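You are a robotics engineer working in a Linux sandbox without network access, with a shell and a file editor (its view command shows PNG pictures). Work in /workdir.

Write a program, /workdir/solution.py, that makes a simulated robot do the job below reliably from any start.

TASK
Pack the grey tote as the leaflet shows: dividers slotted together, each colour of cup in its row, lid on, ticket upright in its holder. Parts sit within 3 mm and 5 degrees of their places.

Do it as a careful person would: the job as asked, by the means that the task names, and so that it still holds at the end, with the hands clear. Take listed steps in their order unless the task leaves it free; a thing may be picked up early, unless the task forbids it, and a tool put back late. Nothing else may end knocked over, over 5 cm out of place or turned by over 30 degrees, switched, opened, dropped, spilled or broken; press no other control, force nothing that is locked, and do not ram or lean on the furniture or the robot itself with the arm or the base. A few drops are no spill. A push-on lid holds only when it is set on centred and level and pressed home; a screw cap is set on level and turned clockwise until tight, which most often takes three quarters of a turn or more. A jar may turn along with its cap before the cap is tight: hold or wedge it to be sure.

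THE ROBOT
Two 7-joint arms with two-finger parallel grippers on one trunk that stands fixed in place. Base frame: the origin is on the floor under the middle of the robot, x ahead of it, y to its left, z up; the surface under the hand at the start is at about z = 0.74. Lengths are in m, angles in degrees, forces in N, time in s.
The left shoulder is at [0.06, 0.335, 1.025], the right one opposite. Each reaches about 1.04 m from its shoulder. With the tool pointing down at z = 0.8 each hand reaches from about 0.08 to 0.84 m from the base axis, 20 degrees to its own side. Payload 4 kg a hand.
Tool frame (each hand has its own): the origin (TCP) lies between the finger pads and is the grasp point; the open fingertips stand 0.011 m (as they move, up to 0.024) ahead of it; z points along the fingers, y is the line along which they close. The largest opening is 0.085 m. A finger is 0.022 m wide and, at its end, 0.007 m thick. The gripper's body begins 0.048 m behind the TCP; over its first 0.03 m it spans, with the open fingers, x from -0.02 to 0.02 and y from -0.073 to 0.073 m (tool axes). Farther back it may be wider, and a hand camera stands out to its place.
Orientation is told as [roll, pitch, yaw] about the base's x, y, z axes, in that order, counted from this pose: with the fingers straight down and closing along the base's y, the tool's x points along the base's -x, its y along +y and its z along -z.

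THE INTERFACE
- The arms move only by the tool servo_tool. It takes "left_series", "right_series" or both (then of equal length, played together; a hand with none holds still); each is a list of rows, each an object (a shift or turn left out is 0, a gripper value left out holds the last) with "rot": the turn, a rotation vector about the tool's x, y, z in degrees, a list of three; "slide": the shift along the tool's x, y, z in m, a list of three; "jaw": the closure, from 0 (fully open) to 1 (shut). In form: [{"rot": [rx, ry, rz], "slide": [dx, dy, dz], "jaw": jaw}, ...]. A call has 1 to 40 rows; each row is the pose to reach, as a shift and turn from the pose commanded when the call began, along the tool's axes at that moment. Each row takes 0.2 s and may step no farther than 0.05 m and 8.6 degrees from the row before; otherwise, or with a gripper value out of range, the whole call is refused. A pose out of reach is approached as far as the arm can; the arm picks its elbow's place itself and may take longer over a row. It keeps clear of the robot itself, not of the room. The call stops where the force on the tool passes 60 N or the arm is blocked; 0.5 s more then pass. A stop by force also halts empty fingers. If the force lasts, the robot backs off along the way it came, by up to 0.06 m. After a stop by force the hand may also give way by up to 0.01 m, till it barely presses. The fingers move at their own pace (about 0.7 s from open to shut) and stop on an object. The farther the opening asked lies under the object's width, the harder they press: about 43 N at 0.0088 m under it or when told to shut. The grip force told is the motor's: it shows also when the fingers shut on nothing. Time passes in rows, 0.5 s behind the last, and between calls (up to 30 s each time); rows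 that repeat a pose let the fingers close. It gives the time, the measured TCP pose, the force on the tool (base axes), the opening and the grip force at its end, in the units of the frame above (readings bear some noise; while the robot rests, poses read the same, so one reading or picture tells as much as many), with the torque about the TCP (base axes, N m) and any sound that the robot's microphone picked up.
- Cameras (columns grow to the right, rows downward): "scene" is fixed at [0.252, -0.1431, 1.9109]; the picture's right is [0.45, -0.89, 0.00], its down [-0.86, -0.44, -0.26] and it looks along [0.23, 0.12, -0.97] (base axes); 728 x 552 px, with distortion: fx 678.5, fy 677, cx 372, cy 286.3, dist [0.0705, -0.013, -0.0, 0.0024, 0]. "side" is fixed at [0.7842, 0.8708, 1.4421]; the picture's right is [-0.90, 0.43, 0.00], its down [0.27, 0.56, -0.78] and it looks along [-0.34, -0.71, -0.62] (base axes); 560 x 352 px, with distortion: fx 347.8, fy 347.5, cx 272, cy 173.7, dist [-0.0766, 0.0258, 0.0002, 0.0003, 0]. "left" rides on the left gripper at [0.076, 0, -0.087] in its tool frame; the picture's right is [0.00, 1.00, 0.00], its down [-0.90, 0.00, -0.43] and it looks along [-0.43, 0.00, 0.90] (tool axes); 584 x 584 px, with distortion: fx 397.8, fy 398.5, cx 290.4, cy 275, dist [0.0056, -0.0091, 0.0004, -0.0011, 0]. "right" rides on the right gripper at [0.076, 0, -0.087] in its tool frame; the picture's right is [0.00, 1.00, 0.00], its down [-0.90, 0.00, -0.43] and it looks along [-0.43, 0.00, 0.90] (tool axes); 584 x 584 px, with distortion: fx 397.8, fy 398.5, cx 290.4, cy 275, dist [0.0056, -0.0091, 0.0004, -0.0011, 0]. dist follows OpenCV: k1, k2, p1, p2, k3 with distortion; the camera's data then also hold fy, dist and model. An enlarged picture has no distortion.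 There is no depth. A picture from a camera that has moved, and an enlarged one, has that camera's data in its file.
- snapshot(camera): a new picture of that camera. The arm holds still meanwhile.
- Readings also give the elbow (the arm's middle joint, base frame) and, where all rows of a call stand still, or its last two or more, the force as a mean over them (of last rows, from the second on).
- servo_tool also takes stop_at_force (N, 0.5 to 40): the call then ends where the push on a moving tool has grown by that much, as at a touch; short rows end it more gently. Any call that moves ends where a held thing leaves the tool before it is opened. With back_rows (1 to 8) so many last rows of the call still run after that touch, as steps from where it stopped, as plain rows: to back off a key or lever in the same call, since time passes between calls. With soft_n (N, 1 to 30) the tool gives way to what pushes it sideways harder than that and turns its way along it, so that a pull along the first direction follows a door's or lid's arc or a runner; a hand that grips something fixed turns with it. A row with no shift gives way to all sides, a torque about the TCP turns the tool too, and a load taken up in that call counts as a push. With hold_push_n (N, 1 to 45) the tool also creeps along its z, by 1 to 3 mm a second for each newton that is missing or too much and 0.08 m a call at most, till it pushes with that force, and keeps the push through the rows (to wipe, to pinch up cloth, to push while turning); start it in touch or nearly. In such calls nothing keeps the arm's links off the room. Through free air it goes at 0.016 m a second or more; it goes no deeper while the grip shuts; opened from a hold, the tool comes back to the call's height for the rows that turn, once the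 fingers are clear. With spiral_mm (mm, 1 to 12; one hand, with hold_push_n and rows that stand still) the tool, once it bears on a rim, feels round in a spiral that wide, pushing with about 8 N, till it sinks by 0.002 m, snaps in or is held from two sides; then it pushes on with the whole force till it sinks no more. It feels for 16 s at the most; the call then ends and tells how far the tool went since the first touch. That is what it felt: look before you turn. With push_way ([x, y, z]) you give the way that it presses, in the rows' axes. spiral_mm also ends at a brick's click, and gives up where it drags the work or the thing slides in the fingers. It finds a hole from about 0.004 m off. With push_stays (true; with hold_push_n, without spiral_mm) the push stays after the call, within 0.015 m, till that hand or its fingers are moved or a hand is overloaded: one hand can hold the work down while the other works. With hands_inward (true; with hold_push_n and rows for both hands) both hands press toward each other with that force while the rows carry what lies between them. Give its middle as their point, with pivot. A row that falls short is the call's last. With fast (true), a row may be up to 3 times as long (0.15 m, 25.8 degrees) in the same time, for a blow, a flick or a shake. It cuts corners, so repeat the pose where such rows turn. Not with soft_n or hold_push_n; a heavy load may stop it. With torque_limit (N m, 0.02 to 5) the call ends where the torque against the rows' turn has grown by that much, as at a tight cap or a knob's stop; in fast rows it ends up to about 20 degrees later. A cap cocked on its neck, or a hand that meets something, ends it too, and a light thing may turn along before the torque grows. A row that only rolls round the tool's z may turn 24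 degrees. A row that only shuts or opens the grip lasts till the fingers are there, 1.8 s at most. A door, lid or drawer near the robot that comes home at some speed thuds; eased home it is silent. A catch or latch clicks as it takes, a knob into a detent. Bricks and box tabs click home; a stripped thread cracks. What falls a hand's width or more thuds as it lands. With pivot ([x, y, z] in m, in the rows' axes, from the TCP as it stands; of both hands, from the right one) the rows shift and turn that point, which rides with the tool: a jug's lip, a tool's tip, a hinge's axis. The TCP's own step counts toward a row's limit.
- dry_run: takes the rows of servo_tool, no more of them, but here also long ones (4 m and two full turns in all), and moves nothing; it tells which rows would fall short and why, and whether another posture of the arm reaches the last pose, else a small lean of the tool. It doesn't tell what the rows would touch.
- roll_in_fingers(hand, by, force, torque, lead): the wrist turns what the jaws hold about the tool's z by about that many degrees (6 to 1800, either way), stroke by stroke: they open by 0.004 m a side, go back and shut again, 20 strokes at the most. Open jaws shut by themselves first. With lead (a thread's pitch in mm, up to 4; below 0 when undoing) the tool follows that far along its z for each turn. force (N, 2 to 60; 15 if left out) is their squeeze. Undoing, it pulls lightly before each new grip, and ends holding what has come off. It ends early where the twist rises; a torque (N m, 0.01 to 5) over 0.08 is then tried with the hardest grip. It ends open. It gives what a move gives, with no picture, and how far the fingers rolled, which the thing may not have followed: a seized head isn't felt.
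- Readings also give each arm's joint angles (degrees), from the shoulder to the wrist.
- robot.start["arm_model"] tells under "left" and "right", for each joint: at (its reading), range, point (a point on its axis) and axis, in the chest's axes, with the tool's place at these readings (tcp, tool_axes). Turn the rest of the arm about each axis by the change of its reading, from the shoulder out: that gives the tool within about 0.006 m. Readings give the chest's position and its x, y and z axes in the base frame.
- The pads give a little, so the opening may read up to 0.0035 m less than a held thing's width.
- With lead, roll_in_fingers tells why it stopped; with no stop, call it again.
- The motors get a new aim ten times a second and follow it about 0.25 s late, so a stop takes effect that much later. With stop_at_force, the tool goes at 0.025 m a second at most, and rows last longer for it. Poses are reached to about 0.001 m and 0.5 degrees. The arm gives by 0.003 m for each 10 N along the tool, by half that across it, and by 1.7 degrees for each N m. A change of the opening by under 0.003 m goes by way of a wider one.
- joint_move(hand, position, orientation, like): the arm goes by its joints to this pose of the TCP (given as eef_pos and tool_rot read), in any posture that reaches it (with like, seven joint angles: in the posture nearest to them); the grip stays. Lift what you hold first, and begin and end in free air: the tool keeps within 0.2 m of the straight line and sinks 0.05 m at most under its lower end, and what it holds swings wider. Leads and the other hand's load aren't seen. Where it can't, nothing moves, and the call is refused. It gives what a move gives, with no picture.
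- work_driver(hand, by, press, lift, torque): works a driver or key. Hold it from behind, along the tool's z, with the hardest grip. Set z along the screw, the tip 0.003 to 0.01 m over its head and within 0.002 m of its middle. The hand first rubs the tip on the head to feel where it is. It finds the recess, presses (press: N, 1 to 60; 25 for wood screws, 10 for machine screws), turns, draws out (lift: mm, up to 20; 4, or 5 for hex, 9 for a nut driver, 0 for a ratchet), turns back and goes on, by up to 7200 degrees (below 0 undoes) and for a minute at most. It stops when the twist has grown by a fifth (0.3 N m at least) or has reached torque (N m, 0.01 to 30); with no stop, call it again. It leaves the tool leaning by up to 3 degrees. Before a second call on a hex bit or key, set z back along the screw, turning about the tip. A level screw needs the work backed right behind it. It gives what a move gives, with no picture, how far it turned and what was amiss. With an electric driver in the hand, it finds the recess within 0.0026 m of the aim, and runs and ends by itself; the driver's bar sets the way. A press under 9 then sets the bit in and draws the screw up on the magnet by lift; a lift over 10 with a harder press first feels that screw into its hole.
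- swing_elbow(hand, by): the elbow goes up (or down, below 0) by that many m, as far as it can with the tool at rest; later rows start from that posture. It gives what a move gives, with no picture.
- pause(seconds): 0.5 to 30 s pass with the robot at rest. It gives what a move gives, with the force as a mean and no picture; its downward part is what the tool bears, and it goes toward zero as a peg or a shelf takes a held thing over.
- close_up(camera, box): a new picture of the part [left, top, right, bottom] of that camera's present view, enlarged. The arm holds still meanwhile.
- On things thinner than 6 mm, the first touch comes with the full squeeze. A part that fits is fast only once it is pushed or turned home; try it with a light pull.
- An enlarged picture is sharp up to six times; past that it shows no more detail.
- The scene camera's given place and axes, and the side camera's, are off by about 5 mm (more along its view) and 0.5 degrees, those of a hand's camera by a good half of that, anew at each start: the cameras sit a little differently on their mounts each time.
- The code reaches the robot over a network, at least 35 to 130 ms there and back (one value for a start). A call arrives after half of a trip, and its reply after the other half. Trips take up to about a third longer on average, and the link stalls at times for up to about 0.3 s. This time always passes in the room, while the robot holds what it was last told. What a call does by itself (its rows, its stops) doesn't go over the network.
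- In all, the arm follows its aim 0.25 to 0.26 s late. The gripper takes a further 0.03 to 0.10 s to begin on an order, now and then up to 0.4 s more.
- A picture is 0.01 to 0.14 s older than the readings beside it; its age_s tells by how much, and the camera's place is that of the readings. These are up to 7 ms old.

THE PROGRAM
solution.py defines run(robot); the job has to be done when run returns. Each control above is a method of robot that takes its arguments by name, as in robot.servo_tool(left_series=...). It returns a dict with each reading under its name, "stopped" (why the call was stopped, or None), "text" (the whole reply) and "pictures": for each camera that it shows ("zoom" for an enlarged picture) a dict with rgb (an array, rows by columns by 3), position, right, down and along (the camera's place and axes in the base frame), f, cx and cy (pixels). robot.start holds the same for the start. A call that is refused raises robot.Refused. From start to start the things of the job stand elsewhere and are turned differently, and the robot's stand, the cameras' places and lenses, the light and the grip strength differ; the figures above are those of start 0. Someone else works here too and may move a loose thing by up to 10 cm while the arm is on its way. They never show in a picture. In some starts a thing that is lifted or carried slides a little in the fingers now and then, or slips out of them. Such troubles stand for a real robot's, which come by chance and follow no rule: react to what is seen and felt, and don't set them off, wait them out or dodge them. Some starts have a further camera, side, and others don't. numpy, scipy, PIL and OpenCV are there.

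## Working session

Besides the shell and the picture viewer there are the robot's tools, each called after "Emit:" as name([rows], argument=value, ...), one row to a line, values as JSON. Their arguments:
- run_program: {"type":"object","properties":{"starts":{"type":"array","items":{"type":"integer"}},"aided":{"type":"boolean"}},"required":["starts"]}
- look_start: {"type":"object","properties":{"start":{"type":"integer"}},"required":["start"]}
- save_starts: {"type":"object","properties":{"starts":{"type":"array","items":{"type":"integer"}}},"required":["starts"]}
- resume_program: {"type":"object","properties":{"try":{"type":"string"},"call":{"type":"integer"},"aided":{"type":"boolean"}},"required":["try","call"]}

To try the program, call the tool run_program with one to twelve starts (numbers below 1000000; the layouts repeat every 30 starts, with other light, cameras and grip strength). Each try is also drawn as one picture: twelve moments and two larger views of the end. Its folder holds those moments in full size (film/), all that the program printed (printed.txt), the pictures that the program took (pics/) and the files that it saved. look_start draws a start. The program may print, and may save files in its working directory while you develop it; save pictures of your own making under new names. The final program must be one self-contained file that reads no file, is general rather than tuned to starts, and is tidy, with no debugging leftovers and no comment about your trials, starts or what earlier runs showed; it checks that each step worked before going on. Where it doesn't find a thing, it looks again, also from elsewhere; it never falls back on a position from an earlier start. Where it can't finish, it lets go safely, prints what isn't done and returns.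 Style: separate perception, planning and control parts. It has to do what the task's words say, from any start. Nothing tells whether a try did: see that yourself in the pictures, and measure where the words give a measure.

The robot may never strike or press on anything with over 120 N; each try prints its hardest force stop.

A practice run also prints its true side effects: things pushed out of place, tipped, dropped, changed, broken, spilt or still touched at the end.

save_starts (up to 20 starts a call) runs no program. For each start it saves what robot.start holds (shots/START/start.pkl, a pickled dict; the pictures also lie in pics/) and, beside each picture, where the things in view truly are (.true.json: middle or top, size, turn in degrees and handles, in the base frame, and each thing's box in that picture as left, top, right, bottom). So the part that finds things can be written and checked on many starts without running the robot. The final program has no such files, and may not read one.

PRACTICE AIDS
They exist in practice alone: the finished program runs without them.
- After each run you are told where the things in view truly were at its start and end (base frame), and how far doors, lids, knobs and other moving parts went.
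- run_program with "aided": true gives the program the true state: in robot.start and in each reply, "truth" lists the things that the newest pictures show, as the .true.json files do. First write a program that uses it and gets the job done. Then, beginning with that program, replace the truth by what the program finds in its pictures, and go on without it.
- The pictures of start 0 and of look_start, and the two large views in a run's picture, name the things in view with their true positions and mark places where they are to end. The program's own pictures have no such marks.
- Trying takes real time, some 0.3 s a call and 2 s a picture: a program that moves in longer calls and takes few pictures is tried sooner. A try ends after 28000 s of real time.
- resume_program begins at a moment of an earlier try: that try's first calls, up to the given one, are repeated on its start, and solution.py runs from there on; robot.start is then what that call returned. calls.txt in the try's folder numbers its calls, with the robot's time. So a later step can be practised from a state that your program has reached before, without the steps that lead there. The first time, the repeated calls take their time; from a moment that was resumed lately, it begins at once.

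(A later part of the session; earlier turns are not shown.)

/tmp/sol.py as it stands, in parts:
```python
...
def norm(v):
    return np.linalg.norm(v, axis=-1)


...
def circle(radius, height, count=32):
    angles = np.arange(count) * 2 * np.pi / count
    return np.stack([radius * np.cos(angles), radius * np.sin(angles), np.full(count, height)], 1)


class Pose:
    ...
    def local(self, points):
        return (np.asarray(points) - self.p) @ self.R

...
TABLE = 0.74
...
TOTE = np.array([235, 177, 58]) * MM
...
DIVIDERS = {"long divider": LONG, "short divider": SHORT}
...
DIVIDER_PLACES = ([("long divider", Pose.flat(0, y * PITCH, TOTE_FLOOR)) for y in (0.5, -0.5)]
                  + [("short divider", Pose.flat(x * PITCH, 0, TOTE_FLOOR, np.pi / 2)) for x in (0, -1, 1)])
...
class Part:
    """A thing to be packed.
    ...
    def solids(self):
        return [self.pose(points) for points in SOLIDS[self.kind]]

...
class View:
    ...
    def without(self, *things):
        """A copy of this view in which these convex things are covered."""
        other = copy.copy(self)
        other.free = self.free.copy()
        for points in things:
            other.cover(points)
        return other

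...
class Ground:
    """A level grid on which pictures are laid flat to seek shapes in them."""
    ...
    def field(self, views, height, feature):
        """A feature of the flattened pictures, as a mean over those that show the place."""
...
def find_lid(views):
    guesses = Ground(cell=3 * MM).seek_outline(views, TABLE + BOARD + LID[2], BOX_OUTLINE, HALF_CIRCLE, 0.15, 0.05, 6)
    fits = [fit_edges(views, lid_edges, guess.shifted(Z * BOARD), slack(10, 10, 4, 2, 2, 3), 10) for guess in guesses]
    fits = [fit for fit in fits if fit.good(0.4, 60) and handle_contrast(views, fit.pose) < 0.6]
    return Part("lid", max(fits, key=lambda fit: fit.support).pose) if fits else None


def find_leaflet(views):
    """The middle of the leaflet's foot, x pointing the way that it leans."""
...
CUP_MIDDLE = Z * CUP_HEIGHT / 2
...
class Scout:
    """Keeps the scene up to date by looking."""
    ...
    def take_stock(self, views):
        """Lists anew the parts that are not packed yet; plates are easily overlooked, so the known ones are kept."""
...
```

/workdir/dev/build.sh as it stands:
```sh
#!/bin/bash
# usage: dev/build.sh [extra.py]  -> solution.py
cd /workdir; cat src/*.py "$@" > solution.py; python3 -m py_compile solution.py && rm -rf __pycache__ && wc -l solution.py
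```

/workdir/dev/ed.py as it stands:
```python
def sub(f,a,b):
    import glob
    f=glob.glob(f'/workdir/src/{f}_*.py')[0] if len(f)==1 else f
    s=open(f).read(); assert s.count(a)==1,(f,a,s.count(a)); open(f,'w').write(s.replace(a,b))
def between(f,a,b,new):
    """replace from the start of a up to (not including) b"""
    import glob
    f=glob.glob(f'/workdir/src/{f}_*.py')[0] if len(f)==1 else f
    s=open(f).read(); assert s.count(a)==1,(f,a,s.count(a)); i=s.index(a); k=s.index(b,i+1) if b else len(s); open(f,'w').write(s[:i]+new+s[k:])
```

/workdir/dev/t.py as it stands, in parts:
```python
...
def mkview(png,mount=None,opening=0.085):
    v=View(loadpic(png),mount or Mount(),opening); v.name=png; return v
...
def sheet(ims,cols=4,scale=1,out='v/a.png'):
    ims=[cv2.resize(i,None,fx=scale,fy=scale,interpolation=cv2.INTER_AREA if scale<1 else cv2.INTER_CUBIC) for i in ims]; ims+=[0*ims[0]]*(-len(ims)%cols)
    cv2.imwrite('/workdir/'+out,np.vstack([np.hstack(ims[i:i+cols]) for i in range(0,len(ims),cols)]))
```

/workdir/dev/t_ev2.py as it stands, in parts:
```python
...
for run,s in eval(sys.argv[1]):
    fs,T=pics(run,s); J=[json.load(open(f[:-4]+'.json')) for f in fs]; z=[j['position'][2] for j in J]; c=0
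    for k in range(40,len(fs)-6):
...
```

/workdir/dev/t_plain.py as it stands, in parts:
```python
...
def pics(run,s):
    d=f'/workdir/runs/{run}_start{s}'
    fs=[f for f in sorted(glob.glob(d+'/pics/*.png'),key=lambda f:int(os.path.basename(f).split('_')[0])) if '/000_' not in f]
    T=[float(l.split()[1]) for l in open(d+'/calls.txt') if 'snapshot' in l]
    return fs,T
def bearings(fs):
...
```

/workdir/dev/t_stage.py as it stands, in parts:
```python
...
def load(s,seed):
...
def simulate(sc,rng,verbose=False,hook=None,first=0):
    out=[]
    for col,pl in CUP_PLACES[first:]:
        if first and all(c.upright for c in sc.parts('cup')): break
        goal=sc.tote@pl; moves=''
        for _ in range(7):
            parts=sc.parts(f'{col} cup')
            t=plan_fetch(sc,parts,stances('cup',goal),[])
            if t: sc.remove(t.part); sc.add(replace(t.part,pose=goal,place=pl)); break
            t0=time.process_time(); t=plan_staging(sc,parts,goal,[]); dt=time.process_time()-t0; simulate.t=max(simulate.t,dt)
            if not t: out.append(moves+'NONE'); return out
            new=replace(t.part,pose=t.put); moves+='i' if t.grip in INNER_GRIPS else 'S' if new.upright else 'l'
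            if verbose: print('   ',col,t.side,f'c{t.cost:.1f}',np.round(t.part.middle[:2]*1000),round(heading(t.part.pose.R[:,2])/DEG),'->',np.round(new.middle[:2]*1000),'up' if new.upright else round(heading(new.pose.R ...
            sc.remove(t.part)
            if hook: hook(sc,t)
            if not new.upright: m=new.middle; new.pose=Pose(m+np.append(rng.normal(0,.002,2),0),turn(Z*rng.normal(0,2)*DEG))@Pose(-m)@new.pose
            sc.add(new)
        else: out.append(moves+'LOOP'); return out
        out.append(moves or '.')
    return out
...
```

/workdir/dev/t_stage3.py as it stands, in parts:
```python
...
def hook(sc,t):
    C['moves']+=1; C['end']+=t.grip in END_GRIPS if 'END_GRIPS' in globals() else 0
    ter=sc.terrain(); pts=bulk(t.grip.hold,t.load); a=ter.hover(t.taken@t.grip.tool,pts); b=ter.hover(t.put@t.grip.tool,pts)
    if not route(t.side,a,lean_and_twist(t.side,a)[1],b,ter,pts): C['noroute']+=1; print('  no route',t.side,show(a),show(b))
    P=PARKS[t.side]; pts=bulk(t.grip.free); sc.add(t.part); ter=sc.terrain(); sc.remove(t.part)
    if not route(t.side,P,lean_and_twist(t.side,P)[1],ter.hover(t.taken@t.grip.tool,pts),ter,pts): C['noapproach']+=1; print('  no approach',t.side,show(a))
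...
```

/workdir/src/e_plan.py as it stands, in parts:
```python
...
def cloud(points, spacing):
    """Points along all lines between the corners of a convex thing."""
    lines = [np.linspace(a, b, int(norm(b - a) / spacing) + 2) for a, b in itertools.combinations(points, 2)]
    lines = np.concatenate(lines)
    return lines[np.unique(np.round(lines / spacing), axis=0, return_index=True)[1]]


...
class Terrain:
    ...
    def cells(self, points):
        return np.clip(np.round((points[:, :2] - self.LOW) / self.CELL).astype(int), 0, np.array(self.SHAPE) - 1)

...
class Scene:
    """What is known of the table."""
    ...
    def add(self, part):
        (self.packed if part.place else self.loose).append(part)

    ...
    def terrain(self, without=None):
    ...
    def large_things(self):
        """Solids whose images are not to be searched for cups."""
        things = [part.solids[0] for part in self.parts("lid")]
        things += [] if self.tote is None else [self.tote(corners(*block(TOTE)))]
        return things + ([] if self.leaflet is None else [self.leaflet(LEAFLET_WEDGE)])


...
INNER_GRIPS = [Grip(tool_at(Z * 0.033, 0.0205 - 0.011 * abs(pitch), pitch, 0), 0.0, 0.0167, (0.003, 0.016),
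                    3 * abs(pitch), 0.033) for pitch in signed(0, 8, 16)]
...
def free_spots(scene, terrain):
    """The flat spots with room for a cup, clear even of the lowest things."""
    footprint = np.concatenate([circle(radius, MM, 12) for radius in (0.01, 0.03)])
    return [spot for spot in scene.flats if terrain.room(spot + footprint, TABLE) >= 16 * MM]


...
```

View /workdir/v/a.png

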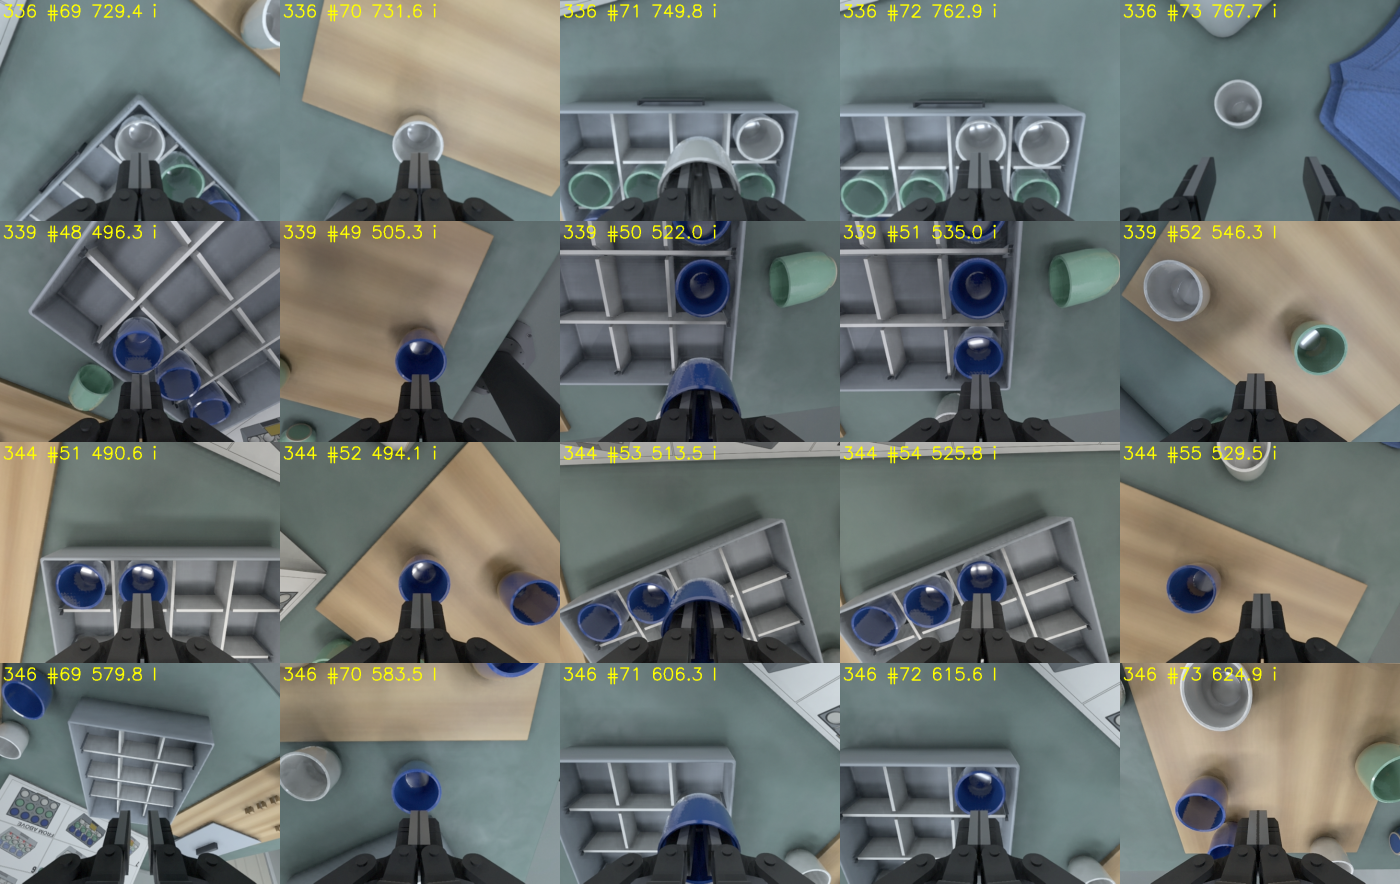

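```bash
cd /workdir/dev; python3 - <<'EOF'
from ed import *
sub('t_stage.py',"            if hook: hook(sc,t)\n","            if hook: hook(sc,t)\n            ter=sc.terrain(); assert ter.widened[1][tuple(ter.cells(cloud(new.solids[0][::4],.004)).T)].max()==0\n")
EOF
export OMP_NUM_THREADS=1; time (python3 t_stage.py '[0]' 'range(300,330)' > /tmp/a.txt 2>&1 & sleep 3; python3 t_stage.py '[1]' 'range(300,330)' > /tmp/b.txt 2>&1; wait); cat /tmp/a.txt /tmp/b.txt | sed 's/|.*//' | cut -d' ' -f3- | tr ' ' '\n' | sort | uniq -c; cat /tmp/a.txt /tmp/b.txt | grep -E "ii|Si|NONE|LOOP|ll|Err"
cat > t_free.py <<'EOF'
from t_plain import *
import types
ims=[]
for run,s in [('041',336),('041',337),('041',338),('041',339),('041',341),('041',343),('041',344),('041',346)]:
    fs,T=pics(run,s); ms,tote,side=bearings(fs); z=[json.load(open(f[:-4]+'.json'))['position'][2] for f in fs]
    vs=[mkview(f,ms[side(f)]) for f in fs[:8]]
    sc=Scene(tote,loose=[find_lid(vs)]); sc.leaflet=find_leaflet([v.without(*sc.large_things()) for v in vs]); S=Scout(types.SimpleNamespace(scene=sc)); S.take_stock(vs)
    sc.loose=[p for p in sc.loose if p.kind not in DIVIDERS]
    for k,pl in DIVIDER_PLACES: sc.add(Part(k,sc.tote@pl,place=pl))
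    k=[k for k in range(40,len(fs)-6) if min(z[k:k+6])>1.12 and z[k-1]<1.12][0]; vs=[mkview(f,ms[side(f)]) for f in fs[k:k+8]]
    g=Ground(); im=np.dstack([g.field(vs,TABLE+.01,lambda rgb:rgb[...,c]) for c in (2,1,0)]).clip(0,255).astype(np.uint8).copy()
    c=lambda f:tuple(int(v) for v in np.round((f[:2]-g.origin)/g.cell)[::-1])
    for f in free_spots(sc,sc.terrain()): cv2.circle(im,c(f),3,(0,0,255) if f[2]>.745 else (0,255,0),-1)
    for p in sc.pegs: cv2.polylines(im,[cv2.convexHull(np.array([c(q) for q in p]))],True,(255,255,0),1)
    im=np.ascontiguousarray(im[60:330,110:740][::-1,::-1]); cv2.putText(im,f'{s} pegs {len(sc.pegs)}',(3,18),0,.6,(0,255,255)); ims.append(im)
sheet(ims,2)
EOF
python3 t_free.py
```

```text
     60 
    615 .
     39 S
      9 i
     57 lS
real	3m8.064s
user	5m45.830s
sys	0m10.511s
```

View /workdir/v/a.png

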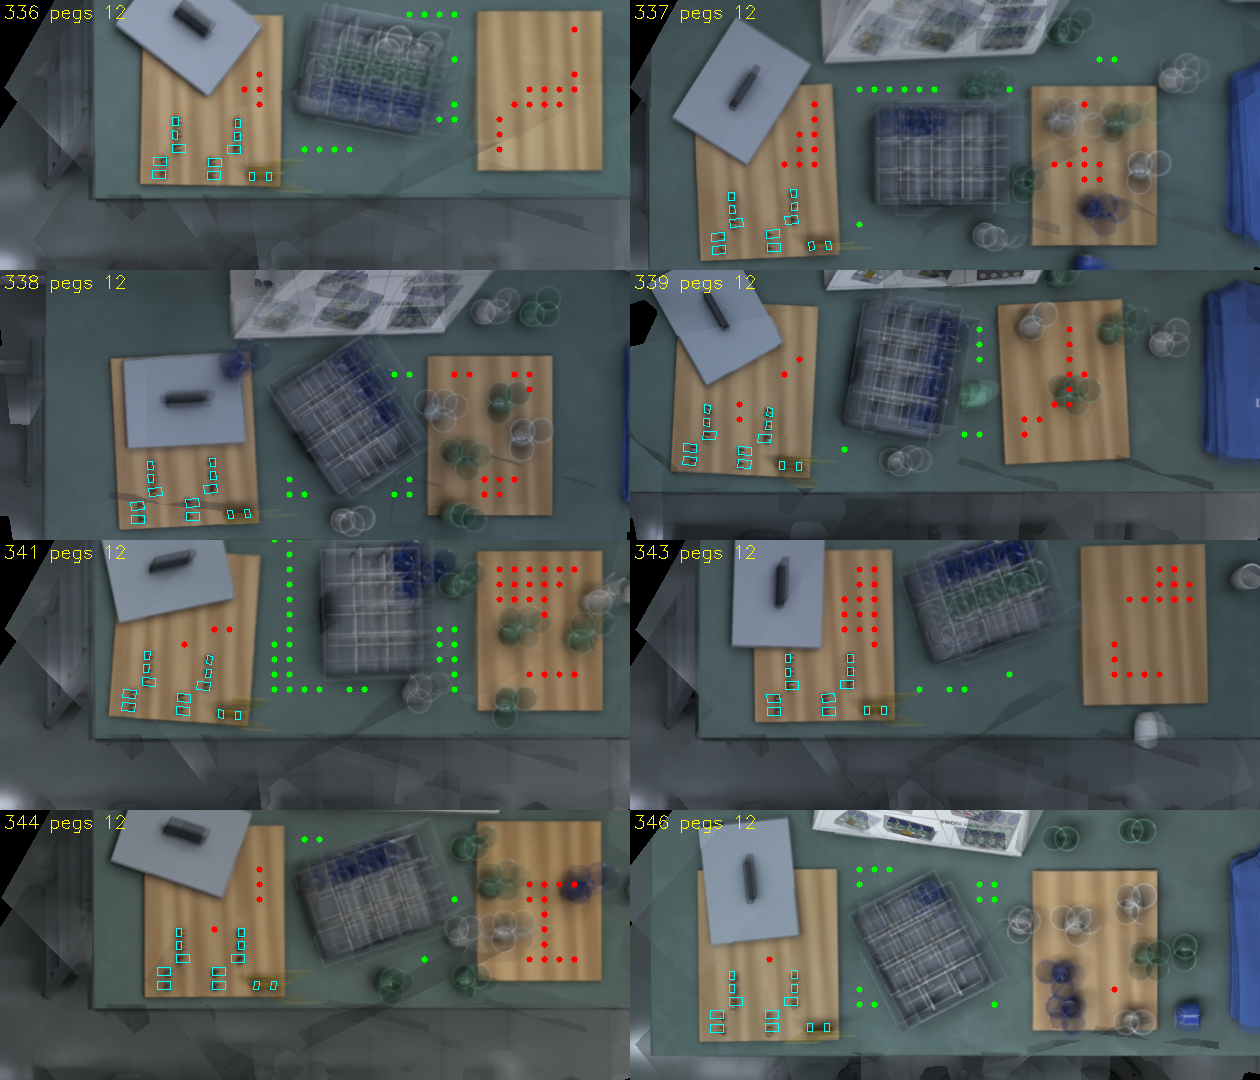

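```bash
cd /workdir/dev; cat > t_stage5.py <<'EOF'
from t_stage import *
import collections
rows=[]; C=collections.Counter()
def hook(sc,t):
    if t.grip in INNER_GRIPS: return
    line=np.linspace(t.taken(CUP_MIDDLE),t.put(CUP_MIDDLE),20)
    over=np.mean([(np.abs(sc.tote.local(p)[:2])<TOTE[:2]/2+.01).all() for p in line])
    rows.append((norm(line[0]-line[-1]),over>0,over,t.cost,line[-1][0]-min(p[:,0].min() for p in sc.pegs)))
for seed in eval(sys.argv[1]):
    for s in range(300,330):
        sc,rng=load(s,seed); simulate.t=0; C.update(simulate(sc,rng,False,hook))
r=np.array(rows); print(len(r),'mean dist, crosses, share over, cost, inland',r.mean(0),'max',r.max(0),dict(C))
EOF
export OMP_NUM_THREADS=1; time (python3 t_stage5.py '[0]' > /tmp/a.txt 2>&1 & sleep 3; python3 t_stage5.py '[1]' > /tmp/b.txt 2>&1; wait); cat /tmp/a.txt /tmp/b.txt
```

```text
75 mean dist, crosses, share over, cost, inland [0.26 0.09 0.03 1.47 0.18] max [0.65 1.   0.45 2.75 0.31] {'.': 306, 'lS': 27, 'S': 21, 'i': 6}
78 mean dist, crosses, share over, cost, inland [0.3  0.18 0.06 1.56 0.18] max [0.78 1.   0.5  2.91 0.32] {'.': 309, 'lS': 30, 'S': 18, 'i': 3}
real	2m21.811s
user	4m26.681s
sys	0m6.888s
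```

```bash
cd /workdir; dev/build.sh; python3 dev/lint.py; rm -rf src_042; cp -r src src_042; wc -l solution.py; diff -r src_041 src | head -60
```

```text
2598 solution.py
unused: ['run', '__call__', '__matmul__']
cup_rim_edges {'view', 'pose'}
attrs never read: set() []
2598 solution.py
diff -r src_041/e_plan.py src/e_plan.py
449c449,451
<     return [spot for spot in scene.flats if terrain.room(spot + circle(0.03, 0.02, 12), TABLE) >= 16 * MM]
---
>     """The flat spots with room for a cup, clear even of the lowest things."""
>     footprint = np.concatenate([circle(radius, MM, 12) for radius in (0.01, 0.03)])
>     return [spot for spot in scene.flats if terrain.room(spot + footprint, TABLE) >= 16 * MM]
```

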